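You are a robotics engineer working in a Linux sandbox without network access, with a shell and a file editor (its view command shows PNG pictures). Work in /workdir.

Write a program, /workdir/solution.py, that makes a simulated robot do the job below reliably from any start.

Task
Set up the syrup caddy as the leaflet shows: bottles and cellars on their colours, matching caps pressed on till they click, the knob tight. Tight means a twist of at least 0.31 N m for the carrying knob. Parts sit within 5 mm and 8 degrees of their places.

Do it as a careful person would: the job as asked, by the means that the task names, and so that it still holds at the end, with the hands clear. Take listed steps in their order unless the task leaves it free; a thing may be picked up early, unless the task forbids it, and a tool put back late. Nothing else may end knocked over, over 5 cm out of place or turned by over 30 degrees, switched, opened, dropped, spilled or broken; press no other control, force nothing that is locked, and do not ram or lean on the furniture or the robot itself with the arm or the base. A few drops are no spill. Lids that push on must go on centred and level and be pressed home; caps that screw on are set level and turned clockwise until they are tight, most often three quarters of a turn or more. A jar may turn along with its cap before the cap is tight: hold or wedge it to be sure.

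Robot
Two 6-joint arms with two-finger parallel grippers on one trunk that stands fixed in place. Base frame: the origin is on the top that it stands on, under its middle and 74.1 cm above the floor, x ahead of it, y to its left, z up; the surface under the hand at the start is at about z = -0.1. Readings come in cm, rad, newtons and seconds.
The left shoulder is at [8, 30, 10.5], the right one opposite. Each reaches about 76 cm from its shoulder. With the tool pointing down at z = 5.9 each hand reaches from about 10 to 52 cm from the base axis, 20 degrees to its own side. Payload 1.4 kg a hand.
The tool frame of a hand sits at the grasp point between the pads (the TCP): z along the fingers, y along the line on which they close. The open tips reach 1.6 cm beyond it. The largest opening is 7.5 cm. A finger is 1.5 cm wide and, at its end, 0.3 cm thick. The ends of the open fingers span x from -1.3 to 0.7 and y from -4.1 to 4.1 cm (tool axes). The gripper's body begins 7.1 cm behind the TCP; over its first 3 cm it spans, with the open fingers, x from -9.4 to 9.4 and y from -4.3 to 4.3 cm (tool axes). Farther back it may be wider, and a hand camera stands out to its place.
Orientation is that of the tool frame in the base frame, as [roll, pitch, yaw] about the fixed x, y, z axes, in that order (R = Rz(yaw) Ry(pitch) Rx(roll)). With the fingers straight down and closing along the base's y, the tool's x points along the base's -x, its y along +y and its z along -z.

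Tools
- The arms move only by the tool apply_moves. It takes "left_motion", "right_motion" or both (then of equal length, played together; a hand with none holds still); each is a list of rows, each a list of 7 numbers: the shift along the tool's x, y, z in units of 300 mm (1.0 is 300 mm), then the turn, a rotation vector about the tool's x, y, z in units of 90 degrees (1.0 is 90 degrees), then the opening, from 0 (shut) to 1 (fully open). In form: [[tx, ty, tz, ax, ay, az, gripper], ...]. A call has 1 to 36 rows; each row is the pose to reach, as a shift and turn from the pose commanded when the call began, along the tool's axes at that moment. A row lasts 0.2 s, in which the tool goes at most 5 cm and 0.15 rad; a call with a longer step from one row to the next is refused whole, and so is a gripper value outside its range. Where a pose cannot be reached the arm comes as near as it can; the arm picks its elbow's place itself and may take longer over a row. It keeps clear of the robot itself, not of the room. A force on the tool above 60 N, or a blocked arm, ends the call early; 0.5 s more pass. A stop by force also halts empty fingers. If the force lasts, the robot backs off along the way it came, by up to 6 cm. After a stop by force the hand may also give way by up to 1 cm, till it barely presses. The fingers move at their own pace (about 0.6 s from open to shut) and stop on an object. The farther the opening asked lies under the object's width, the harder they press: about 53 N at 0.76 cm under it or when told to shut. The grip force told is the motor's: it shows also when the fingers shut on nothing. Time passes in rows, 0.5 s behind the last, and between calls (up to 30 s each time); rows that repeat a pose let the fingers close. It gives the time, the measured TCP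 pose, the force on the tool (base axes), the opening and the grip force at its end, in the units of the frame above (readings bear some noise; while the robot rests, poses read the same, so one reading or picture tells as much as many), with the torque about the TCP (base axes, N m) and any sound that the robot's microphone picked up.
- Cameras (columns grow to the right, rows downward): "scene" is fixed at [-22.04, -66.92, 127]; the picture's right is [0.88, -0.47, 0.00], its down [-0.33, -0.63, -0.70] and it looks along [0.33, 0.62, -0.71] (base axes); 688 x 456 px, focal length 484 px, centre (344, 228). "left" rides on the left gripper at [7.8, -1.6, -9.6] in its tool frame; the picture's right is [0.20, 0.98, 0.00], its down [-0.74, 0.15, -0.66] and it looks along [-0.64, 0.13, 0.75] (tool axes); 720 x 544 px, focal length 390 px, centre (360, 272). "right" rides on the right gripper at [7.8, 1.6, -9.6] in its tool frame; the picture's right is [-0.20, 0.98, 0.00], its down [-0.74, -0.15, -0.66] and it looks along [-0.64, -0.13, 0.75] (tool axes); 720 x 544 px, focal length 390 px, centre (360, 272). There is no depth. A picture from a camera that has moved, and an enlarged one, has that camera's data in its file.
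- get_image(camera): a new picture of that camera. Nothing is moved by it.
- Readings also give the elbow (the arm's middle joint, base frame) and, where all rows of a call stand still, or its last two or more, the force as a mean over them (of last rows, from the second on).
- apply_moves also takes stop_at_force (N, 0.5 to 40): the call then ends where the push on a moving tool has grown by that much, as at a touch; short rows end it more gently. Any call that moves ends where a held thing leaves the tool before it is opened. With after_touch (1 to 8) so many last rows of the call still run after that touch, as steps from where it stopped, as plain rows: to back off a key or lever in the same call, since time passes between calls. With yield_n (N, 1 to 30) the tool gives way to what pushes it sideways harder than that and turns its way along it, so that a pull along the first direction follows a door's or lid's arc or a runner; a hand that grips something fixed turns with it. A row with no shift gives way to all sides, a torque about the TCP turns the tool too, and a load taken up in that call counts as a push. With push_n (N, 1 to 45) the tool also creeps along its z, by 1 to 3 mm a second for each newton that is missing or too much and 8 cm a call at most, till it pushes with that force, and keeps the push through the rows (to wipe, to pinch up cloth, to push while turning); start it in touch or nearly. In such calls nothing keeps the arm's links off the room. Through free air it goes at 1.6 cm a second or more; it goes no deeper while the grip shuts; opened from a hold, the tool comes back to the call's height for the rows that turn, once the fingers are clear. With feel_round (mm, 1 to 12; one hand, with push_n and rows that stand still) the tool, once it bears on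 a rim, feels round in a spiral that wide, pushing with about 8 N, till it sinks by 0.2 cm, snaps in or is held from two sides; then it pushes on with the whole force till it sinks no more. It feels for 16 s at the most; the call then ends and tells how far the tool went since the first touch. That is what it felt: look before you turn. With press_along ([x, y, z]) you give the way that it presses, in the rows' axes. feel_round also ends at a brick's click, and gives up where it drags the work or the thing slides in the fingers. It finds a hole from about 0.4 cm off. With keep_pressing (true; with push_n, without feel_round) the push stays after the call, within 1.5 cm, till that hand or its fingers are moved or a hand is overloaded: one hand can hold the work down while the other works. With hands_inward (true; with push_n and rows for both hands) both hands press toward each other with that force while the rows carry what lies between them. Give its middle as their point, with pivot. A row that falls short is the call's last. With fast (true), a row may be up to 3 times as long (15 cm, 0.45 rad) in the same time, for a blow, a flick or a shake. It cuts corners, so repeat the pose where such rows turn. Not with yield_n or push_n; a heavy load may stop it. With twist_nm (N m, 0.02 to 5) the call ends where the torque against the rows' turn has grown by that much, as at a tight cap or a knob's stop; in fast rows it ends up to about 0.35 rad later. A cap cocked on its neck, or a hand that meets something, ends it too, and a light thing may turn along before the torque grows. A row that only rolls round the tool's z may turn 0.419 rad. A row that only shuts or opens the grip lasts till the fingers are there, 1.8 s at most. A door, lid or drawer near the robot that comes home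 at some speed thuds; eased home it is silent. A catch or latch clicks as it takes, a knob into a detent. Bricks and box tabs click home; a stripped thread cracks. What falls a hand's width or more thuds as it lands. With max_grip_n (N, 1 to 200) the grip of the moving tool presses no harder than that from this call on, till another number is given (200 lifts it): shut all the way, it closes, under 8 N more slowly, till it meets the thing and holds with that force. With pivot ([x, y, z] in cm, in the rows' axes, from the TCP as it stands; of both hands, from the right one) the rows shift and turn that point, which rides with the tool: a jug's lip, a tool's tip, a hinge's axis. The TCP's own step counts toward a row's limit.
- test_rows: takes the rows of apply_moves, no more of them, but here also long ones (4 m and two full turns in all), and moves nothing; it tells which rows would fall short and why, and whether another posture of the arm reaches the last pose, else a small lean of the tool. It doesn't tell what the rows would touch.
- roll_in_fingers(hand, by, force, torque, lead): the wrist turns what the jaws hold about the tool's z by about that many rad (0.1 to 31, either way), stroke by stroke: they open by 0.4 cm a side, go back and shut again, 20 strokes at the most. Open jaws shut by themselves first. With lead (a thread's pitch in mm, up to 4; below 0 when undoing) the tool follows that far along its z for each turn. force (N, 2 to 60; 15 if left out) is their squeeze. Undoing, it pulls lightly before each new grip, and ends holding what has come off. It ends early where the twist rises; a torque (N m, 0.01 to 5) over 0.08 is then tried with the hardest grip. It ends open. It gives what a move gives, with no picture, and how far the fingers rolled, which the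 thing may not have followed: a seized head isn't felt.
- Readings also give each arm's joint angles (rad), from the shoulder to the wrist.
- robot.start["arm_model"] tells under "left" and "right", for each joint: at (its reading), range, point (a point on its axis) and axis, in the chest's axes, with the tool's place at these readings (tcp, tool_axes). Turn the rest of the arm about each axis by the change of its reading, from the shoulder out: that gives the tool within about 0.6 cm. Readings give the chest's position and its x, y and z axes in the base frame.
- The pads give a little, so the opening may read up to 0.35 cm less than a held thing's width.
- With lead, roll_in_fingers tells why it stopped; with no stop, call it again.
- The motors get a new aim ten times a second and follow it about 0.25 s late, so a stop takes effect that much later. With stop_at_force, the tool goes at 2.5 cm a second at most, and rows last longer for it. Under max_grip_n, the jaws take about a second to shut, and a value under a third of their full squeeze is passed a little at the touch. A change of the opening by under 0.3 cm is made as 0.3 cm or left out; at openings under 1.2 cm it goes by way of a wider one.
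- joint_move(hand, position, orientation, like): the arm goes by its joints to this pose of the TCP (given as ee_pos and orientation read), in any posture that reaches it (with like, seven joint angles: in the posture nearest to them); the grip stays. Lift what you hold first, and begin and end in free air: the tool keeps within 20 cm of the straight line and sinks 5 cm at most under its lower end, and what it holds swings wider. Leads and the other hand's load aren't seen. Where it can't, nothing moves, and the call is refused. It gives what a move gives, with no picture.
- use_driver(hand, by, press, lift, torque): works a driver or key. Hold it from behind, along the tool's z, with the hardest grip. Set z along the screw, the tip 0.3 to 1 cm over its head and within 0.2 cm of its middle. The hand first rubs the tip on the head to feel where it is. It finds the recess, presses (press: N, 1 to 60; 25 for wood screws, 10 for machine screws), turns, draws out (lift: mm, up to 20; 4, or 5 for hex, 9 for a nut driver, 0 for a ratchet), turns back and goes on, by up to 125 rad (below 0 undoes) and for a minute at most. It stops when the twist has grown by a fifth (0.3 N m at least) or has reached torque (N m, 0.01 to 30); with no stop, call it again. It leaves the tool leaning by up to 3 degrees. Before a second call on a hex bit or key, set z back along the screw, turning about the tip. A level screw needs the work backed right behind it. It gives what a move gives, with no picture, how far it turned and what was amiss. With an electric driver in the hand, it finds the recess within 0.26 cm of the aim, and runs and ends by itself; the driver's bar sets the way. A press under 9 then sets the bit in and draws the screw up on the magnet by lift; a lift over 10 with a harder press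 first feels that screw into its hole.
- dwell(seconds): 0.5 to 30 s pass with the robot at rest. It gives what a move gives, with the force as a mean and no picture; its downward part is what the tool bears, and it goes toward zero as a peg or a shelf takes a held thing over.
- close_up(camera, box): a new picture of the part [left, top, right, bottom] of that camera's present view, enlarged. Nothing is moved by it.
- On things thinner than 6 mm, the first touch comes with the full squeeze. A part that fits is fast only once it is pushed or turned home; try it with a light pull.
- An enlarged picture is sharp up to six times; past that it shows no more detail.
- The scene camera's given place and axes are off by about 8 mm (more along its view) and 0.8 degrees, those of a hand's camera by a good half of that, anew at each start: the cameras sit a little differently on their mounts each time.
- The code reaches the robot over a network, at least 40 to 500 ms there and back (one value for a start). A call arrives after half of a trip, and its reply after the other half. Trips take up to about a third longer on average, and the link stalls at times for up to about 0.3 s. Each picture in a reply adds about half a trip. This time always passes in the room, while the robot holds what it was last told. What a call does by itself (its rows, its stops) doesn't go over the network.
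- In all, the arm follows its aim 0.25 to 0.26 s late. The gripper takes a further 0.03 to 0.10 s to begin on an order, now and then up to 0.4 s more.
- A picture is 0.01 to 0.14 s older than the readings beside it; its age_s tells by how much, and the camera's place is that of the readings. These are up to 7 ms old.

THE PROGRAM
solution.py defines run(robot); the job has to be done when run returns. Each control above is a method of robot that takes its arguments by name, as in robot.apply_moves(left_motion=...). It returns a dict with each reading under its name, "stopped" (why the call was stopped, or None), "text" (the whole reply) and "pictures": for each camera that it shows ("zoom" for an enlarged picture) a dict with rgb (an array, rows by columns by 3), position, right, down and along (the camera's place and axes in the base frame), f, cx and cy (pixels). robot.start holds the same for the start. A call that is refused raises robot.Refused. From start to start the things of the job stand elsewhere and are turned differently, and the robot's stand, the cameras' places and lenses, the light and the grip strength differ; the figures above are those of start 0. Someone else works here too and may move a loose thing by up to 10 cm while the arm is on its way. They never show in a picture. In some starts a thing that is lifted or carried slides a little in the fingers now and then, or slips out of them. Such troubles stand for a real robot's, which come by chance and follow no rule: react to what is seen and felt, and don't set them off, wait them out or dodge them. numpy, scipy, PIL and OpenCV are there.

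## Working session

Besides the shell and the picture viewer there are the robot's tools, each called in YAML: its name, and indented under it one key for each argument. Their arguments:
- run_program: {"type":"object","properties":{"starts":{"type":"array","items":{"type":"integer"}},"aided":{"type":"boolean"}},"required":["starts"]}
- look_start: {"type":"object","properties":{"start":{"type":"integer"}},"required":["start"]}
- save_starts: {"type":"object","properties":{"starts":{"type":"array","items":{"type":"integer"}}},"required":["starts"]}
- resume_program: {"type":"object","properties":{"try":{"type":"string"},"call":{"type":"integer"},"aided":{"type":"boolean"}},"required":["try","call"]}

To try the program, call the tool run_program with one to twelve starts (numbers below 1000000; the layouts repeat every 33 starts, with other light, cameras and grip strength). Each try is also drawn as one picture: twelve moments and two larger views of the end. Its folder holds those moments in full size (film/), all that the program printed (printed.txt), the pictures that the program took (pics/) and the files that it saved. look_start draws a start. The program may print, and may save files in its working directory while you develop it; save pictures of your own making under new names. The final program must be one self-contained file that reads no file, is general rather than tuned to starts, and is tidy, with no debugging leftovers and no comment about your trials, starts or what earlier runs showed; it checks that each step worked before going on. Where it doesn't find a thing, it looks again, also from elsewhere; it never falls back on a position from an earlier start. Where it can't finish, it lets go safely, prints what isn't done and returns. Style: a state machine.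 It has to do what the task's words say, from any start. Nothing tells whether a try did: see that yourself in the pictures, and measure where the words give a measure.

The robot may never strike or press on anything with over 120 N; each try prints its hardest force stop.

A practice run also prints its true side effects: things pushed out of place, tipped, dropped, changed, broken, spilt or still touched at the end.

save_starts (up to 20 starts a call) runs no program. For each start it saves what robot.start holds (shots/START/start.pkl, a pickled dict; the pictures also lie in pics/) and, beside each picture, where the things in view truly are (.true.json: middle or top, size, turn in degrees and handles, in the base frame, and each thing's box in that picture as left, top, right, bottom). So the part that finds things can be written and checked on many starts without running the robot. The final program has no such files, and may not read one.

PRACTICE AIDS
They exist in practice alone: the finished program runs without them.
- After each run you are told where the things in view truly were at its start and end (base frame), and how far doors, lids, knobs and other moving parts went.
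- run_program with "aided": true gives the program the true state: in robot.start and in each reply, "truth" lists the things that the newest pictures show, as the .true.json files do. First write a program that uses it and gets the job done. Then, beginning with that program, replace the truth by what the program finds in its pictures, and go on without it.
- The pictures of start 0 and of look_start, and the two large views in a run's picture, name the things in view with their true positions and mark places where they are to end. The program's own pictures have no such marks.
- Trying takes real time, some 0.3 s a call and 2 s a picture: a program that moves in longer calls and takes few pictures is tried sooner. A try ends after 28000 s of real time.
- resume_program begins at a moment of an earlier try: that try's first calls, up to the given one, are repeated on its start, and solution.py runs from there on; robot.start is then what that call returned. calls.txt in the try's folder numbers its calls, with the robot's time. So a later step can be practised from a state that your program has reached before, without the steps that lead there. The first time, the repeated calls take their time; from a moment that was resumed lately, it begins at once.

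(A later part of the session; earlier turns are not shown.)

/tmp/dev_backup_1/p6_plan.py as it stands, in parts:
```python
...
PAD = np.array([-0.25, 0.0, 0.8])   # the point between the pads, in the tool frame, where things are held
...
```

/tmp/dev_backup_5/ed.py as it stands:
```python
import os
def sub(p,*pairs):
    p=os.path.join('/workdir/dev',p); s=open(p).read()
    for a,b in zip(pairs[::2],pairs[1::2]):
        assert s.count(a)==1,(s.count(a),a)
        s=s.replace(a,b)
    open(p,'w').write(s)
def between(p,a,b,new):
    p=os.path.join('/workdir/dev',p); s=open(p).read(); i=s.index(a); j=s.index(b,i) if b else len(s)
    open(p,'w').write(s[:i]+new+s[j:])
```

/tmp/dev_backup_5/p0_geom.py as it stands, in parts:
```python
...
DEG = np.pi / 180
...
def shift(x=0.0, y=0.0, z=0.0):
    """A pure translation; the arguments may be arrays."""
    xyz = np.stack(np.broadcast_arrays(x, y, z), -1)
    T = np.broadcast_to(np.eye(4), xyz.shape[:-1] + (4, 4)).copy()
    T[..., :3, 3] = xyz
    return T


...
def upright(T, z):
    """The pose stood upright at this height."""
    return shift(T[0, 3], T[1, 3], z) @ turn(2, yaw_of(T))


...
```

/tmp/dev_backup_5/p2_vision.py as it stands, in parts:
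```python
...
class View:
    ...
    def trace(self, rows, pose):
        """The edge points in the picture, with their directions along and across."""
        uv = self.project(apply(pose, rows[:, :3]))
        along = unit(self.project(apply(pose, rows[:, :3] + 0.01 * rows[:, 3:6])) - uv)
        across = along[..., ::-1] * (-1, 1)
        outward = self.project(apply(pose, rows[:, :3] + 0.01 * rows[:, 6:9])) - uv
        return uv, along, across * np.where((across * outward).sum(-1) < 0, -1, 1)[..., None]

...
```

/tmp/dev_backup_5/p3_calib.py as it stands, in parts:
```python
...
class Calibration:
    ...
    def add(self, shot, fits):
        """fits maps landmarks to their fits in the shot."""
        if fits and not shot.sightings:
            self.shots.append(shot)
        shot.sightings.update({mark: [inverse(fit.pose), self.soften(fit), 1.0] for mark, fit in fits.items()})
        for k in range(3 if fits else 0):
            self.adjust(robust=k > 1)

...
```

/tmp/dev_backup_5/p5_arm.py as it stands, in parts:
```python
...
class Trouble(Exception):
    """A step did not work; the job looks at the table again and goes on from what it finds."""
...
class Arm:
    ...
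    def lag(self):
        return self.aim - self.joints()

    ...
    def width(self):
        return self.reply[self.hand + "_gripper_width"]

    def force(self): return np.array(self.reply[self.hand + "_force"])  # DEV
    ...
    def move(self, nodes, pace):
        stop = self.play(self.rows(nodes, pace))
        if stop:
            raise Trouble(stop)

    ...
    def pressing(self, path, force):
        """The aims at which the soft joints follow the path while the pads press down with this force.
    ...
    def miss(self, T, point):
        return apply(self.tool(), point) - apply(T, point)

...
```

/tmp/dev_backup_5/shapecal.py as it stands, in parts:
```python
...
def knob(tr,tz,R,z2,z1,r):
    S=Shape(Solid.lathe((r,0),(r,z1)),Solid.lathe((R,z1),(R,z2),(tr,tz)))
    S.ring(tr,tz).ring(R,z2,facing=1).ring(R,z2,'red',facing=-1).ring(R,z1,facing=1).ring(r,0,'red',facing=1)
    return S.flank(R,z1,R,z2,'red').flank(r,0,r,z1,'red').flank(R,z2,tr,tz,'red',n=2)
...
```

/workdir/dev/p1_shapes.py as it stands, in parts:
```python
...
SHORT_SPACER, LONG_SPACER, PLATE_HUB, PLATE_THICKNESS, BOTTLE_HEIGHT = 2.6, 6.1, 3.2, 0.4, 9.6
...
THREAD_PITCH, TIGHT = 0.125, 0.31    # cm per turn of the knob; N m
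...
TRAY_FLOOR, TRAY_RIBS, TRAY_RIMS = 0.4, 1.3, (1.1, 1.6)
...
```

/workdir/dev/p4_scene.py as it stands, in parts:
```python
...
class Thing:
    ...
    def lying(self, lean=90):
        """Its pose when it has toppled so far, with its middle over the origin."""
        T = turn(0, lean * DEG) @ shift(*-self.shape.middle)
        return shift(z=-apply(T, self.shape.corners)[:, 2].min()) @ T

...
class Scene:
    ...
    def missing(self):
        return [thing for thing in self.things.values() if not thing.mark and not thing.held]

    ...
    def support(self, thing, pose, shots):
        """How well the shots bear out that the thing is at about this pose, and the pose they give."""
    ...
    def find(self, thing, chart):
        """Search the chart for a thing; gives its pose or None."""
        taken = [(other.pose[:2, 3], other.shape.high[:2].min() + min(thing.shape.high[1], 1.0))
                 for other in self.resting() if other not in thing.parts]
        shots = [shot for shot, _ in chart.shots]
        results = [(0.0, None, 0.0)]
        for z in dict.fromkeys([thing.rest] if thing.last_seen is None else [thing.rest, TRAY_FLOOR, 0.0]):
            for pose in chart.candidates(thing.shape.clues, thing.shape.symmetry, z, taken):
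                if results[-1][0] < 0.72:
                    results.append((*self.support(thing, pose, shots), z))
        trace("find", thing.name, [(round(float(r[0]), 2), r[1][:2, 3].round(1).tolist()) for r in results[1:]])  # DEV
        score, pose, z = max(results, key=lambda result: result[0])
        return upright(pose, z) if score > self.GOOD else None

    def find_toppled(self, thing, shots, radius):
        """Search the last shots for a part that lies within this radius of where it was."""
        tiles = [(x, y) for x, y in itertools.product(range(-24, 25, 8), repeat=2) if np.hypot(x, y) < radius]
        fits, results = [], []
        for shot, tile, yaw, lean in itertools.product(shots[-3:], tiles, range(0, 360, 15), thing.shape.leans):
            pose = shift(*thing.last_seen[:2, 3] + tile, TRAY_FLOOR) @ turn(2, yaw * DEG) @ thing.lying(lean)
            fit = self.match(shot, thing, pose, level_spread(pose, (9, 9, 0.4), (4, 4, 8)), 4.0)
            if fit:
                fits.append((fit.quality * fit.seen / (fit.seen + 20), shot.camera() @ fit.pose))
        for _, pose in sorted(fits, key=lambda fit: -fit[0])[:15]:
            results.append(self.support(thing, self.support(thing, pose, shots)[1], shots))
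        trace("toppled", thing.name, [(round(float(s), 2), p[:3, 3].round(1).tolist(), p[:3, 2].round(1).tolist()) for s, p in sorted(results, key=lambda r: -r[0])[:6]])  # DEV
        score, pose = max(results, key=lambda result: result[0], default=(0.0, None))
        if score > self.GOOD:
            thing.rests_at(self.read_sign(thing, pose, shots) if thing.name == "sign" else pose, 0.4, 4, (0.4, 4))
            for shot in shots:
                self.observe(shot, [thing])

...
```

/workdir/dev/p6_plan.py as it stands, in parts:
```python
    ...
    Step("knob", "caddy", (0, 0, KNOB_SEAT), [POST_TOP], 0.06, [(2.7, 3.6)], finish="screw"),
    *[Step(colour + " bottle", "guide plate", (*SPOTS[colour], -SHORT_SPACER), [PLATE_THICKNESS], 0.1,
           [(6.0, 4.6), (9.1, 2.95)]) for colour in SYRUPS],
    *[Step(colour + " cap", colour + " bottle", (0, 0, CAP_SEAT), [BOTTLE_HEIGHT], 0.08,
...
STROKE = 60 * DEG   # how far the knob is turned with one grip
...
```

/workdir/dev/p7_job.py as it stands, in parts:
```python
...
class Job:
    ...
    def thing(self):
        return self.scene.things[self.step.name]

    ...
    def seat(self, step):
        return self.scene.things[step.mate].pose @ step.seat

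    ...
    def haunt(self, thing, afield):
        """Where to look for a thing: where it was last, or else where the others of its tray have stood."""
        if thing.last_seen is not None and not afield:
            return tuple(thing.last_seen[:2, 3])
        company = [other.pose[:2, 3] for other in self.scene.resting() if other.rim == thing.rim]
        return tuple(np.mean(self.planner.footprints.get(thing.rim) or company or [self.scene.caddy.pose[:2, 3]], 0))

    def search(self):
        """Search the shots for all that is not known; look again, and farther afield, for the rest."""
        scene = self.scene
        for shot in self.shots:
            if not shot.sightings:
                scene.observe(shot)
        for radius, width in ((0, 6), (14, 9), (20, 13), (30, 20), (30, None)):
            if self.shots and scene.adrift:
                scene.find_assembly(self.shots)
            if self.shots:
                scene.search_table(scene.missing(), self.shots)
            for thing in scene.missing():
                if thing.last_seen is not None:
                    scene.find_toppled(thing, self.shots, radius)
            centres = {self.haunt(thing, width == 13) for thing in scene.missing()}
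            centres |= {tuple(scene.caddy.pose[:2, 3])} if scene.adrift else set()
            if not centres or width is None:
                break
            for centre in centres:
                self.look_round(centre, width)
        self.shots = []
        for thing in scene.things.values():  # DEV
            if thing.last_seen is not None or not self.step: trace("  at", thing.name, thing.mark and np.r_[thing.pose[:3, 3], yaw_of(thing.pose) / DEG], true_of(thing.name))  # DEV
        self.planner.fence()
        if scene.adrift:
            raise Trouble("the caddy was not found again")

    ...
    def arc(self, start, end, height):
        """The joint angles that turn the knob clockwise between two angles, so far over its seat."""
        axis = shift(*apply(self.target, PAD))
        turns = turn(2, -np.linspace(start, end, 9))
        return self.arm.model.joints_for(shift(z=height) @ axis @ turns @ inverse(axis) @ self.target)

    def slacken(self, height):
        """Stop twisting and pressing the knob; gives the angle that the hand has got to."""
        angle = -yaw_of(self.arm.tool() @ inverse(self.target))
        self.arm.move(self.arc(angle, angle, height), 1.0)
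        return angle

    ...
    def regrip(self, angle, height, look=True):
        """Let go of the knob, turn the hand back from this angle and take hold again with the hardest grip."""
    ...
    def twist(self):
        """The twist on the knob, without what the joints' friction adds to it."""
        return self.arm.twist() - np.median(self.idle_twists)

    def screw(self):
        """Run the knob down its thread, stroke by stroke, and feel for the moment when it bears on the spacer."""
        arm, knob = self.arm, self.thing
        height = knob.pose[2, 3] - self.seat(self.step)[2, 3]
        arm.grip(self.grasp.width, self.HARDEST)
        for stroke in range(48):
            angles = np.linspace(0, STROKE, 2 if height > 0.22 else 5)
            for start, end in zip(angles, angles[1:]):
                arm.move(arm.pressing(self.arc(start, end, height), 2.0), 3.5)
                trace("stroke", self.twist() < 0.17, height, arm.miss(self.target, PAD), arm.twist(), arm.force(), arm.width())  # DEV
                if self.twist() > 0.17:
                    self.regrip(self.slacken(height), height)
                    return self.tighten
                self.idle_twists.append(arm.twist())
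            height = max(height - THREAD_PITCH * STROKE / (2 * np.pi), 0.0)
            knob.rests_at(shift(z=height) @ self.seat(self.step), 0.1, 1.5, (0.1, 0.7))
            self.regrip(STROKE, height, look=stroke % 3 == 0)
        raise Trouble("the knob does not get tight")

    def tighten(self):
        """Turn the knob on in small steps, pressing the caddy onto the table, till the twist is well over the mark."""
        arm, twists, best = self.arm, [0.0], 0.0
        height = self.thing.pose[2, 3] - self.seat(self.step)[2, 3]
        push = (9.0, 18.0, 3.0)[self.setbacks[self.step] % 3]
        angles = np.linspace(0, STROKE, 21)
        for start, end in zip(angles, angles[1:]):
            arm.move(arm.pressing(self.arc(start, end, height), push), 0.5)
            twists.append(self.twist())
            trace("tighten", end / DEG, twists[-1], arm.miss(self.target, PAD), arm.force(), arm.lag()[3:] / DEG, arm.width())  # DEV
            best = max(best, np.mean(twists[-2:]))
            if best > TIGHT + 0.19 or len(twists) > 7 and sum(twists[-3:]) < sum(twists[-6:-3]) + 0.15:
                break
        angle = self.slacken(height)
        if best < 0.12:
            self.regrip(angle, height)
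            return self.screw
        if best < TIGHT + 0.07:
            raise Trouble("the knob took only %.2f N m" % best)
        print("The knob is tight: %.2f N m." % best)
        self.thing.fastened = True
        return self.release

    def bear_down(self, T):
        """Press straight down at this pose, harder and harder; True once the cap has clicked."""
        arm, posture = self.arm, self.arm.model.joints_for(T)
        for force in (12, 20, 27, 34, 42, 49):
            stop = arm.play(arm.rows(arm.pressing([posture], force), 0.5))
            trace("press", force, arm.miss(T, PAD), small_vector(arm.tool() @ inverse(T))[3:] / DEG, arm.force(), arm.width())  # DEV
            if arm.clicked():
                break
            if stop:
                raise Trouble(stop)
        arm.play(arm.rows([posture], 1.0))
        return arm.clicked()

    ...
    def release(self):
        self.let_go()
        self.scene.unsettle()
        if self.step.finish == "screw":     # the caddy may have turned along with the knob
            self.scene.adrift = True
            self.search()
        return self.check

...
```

View /workdir/pics/m.png

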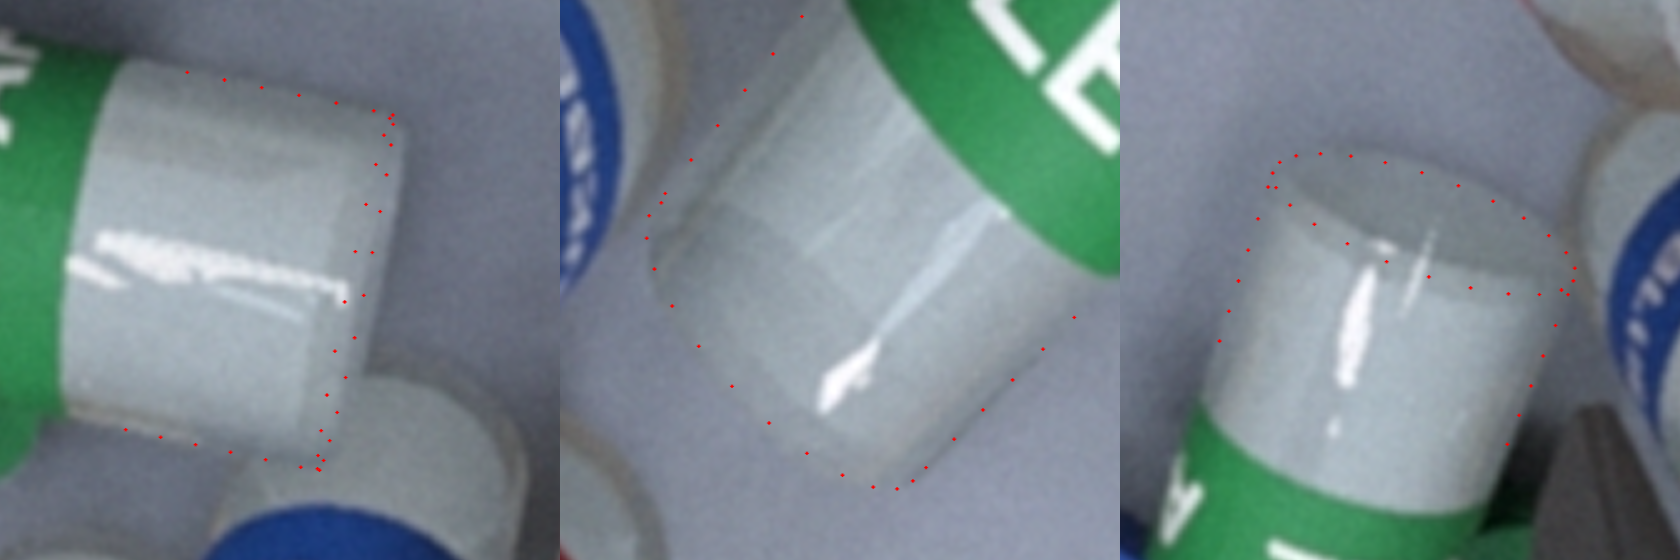

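```bash
cd /workdir/dev; python - <<'E'
from ed import *
sub('p6_plan.py','''-SHORT_SPACER), [PLATE_THICKNESS], 0.1,
           [(6.0''','''-SHORT_SPACER), [PLATE_THICKNESS, -0.1], 0.1,
           [(6.0''')
between('p7_job.py','''    def tighten(self):''','''    def bear_down(self, T):''','''    def wrench(self, height, push):
        """Turn the knob on in small steps, pressing it down so hard; gives the twist that it took."""
        arm, twists, angles = self.arm, [0.0], np.linspace(0, STROKE, 21)
        for start, end in zip(angles, angles[1:]):
            arm.move(arm.pressing(self.arc(start, end, height), push), 0.5)
            twists.append(self.twist())
            trace("tighten", end / DEG, twists[-1], arm.miss(self.target, PAD), arm.force(), arm.lag()[3:] / DEG, arm.width())  # DEV
            stalls = len(twists) > 6 and sum(twists[-3:]) < sum(twists[-6:-3]) + 0.15
            slides = arm.miss(self.target, PAD)[2] < height - 0.6 - 0.022 * push
            if np.mean(twists[-2:]) > TIGHT + 0.18 or stalls or slides:
                break
        return np.convolve(twists, (0.5, 0.5)).max()

    def tighten(self):
        """Tighten the knob. If the caddy turns along with it, press the caddy harder onto the table."""
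        height, best = self.thing.pose[2, 3] - self.seat(self.step)[2, 3], 0.0
        for push in (13, 25, 37, 3):
            best = max(best, self.wrench(height, push))
            angle = self.slacken(height)
            if best > TIGHT + 0.15:
                break
            self.regrip(angle, height)
            if best < 0.12:
                return self.screw
        self.scene.adrift = True
        if best < TIGHT + 0.07:
            raise Trouble("the knob took only %.2f N m" % best)
        print("The knob is tight: %.2f N m." % best)
        self.thing.fastened = True
        return self.release

''')
sub('p7_job.py','''        if self.step.finish == "screw":     # the caddy may have turned along with the knob
            self.scene.adrift = True
            self.search()
''','''        if self.scene.adrift:
            self.search()
''','''            angles = np.linspace(0, STROKE, 2 if height > 0.22 else 5)
''','''            angles, push = (np.linspace(0, STROKE, 2), 2.0) if height > 0.22 else (np.linspace(0, STROKE, 5), 5.0)
''','''self.arc(start, end, height), 2.0), 3.5)''','''self.arc(start, end, height), push), 3.5)''',
'''            for thing in scene.missing():
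                if thing.last_seen is not None:
                    scene.find_toppled(thing, self.shots, radius)
            centres = {self.haunt(thing, width == 13) for thing in scene.missing()}
''','''            for thing in scene.missing():
                if thing.last_seen is not None or radius >= 20:
                    scene.find_toppled(thing, self.shots, self.haunt(thing, False), radius)
            centres = {self.haunt(thing, radius == 20) for thing in scene.missing()}
''')
sub('p4_scene.py','''    def find_toppled(self, thing, shots, radius):
        """Search the last shots for a part that lies within this radius of where it was."""
''','''    def find_toppled(self, thing, shots, centre, radius):
        """Search the last shots for a part that lies within this radius of a point."""
''','shift(*thing.last_seen[:2, 3] + tile, TRAY_FLOOR)','shift(*np.add(centre, tile), TRAY_FLOOR)',
'''        return upright(pose, z) if score > self.GOOD else None
''','''        if score < self.GOOD:
            return None
        pose = upright(pose, z)
        on_its_head = 180 in thing.shape.leans and self.support(thing, pose @ thing.lying(180), shots)[0] > score
        return None if on_its_head else pose
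''')
E
sed -n '/^    def search(self)/,/^    def survey/p' p7_job.py; W=200 ./tr.sh 35 51 'pick red bottle' | grep -v '\] \(follow\|memory\)' | head -24
```

```text
    def search(self):
        """Search the shots for all that is not known; look again, and farther afield, for the rest."""
        scene = self.scene
        for shot in self.shots:
            if not shot.sightings:
                scene.observe(shot)
        for radius, width in ((0, 6), (14, 9), (20, 13), (30, 20), (30, None)):
            if self.shots and scene.adrift:
                scene.find_assembly(self.shots)
            if self.shots:
                scene.search_table(scene.missing(), self.shots)
            for thing in scene.missing():
                if thing.last_seen is not None or radius >= 20:
                    scene.find_toppled(thing, self.shots, self.haunt(thing, False), radius)
            centres = {self.haunt(thing, radius == 20) for thing in scene.missing()}
            centres |= {tuple(scene.caddy.pose[:2, 3])} if scene.adrift else set()
            if not centres or width is None:
                break
            for centre in centres:
                self.look_round(centre, width)
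        self.shots = []
        for thing in scene.things.values():  # DEV
            if thing.last_seen is not None or not self.step: trace("  at", thing.name, thing.mark and np.r_[thing.pose[:3, 3], yaw_of(thing.pose) / DEG], true_of(thing.name))  # DEV
        self.planner.fence()
        if scene.adrift:
            raise Trouble("the caddy was not found again")

    def survey(self):
[488|1074|211] ===== pick red bottle
[488|1074|212] grasp right rank 1 score -1.16 tilt 28 take -0.01 set -0.32 slide 0.0 False
[490|1079|212] hover (93, 0.93) [-0.01 0.06 0.05 -0. -0. -0. ]
[493|1085|212] gripped 2.70 2.95 30.00 [-0.05 0.04 0.25]
[494|1086|217] TROUBLE line_up there is no free way for the right arm [ 47.5 2.7 4.7 -105. 1. ]
[494|1086|217] ===== recover red bottle
[495|1092|217] ===== survey red bottle
[495|1092|217] at knob [ 22.24 -23.01 13.12 -113.16] [ 22.2 -23. 12.9 119. 0. ]
[495|1092|221] TROUBLE line_up there is no free way for the right arm [ 47.5 2.7 4.7 -105. 1. ]
[495|1092|221] ===== recover red bottle
[496|1097|221] ===== survey red bottle
[505|1126|229] find caddy [(0.87, [22.2, -23.0])]
[505|1126|229] assembly [ 22.16 -22.97] -112.97 [ 22.26 -22.99 -0.2 -113. 0. ]
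[505|1126|231] at knob [ 22.21 -23. 13.14 -113.18] [ 22.2 -23. 12.9 119. 0. ]
[508|1143|232] in hand (84, 0.9, ([ 0.01, 0.03, -0.13, 0.06, 0.5 , -0.04])) (84, 0.87, ([ 0.01, 0.03, -0.13, 0.02, 0.52, -0.06])) [ 16.8 -27.6 5. -92. 1. ]
[508|1143|232] SLID
[511|1147|233] in hand (83, 0.87, ([ 0. , 0. , -0. , 0.03, 0.01, -0.02])) (84, 0.86, ([ 0. , 0. , -0.01, 0.01, -0.03, -0.04])) [ 16.9 -27.2 5.1 -91. 0. ]
[515|1154|233] peck 0 [0. 0.] [0.05 0.04 0.27] [-0.06 -0.02 -0.49] [ 0.3 -0.1 -0.2]
[516|1156|233] down 0.00 [ 0.03 -0.04 0.05] [ 0.8 -0.6 1.1]
[519|1159|234] check (102, 0.98) [-0.04 0.11 -0.02] 0.27 [ 17. -27.3 1. -91. 0. ] [ 22.26 -22.99 -0.2 -113. 0. ]
[519|1159|234] ===== pick yellow bottle
[519|1159|236] grasp right rank 1 score -0.60 tilt 12 take -0.01 set -0.06 slide 0.0 False
[521|1166|236] hover (102, 0.92) [-0.02 0.03 -0.02 -0. -0. -0. ]
[524|1171|236] gripped 2.80 2.95 30.70 [-0.01 0. 0.06]
```

```bash
cd /workdir/dev; ls -la; wc -l p*.py; cat build.py
```

```text
total 272
drwxr-xr-x 3 agent agent  4096 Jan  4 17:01 .
drwxr-xr-x 8 agent agent  4096 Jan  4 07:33 ..
-rw-r--r-- 1 agent agent  1558 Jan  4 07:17 build.py
-rw-r--r-- 1 agent agent   321 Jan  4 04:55 common.py
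-rw-r--r-- 1 agent agent  4580 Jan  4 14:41 devtools.py
-rw-r--r-- 1 agent agent   387 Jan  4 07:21 ed.py
-rw-r--r-- 1 agent agent    95 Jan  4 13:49 env.sh
-rw-r--r-- 1 agent agent   803 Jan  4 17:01 judge.py
-rw-r--r-- 1 agent agent  3240 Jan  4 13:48 mock.py
-rw-r--r-- 1 agent agent   705 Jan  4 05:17 mont.py
drwxr-xr-x 2 agent agent  4096 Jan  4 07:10 old
-rw-r--r-- 1 agent agent  7121 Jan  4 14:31 p0_geom.py
-rw-r--r-- 1 agent agent 15128 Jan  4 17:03 p1_shapes.py
-rw-r--r-- 1 agent agent  9592 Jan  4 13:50 p2_vision.py
-rw-r--r-- 1 agent agent  9540 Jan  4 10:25 p3_calib.py
-rw-r--r-- 1 agent agent 21171 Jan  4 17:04 p4_scene.py
-rw-r--r-- 1 agent agent  6745 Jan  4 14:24 p5_arm.py
-rw-r--r-- 1 agent agent 27402 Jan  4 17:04 p6_plan.py
-rw-r--r-- 1 agent agent 24889 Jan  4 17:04 p7_job.py
-rw-r--r-- 1 agent agent   465 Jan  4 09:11 rt.py
-rw-r--r-- 1 agent agent  4802 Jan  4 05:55 shapecal.py
-rw-r--r-- 1 agent agent   375 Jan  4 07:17 show.py
-rw-r--r-- 1 agent agent  1121 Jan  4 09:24 summ.py
-rw-r--r-- 1 agent agent   502 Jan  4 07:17 t1.py
-rw-r--r-- 1 agent agent   803 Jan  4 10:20 t10.py
-rw-r--r-- 1 agent agent   642 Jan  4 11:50 t11.py
-rw-r--r-- 1 agent agent  1802 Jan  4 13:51 t2.py
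-rw-r--r-- 1 agent agent  1723 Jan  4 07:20 t3.py
-rw-r--r-- 1 agent agent  2042 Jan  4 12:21 t4.py
-rw-r--r-- 1 agent agent  1090 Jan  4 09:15 t5.py
-rw-r--r-- 1 agent agent   620 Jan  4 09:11 t6.py
-rw-r--r-- 1 agent agent   587 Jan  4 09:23 t7.py
-rw-r--r-- 1 agent agent   377 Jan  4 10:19 t8.py
-rw-r--r-- 1 agent agent   728 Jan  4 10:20 t9.py
-rwxr-xr-x 1 agent agent   373 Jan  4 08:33 tr.sh
-rw-r--r-- 1 agent agent  1246 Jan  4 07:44 x1.py
-rw-r--r-- 1 agent agent  1465 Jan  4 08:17 x2.py
-rw-r--r-- 1 agent agent  1449 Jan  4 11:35 x3.py
-rw-r--r-- 1 agent agent  1061 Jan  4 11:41 x4.py
-rw-r--r-- 1 agent agent  1001 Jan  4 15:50 x_topple.py
   182 p0_geom.py
   290 p1_shapes.py
   176 p2_vision.py
   191 p3_calib.py
   372 p4_scene.py
   138 p5_arm.py
   439 p6_plan.py
   491 p7_job.py
  2279 total
"""build.py [final | dev [resume RUN CALL] [extra.py]]"""
import sys,glob,re,base64,zlib,os
os.chdir(os.path.dirname(os.path.abspath(__file__)))
args=sys.argv[1:]; final=args[:1]==['final']
out=[]
for f in sorted(glob.glob('p[0-9]_*.py')):
    lines=[l for l in open(f).read().split('\n') if not re.match(r'from p\d_\w+ import',l)]
    if final: lines=[l for l in lines if not l.rstrip().endswith('# DEV')]
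    out.append('\n'.join(lines).strip('\n'))
src='\n\n\n'.join(out)+'\n'
if not final:
    src+='\n'+open('devtools.py').read()+'\nCKPT=None\n'
    if 'resume' in args:
        k=args.index('resume'); a,_,b=args[k+1].partition(':'); run=glob.glob('../runs/%03d_start%s'%(int(a),b or '*'))[0]
        src+='CKPT=%r\n'%base64.b64encode(zlib.compress(open('%s/ckpt_%04d.pkl'%(run,int(args[k+2])),'rb').read()))
        print('try',os.path.basename(run),'call',args[k+2])
    src+='''
STOP=%r
def experiment(job,label): job.work(getattr(job,label))
def run(robot):
    robot=Counting(robot)
    if CKPT: job,label=restore(zlib.decompress(base64.b64decode(CKPT)),robot,globals())
    else:
        pickle.dump({k:v for k,v in robot.start.items()},open('start.pkl','wb')); job,label=Job(robot),'begin'
    try: experiment(job,label)
    except Exception:
        import traceback; trace(traceback.format_exc()); raise
'''%next((a[5:] for a in args if a.startswith('stop=')),'-')
    for a in args:
        if a.endswith('.py'): src+=open(a).read()
compile(src,'solution.py','exec')
open('../solution.py','w').write(src); print(len(src.split('\n')),'lines')
```

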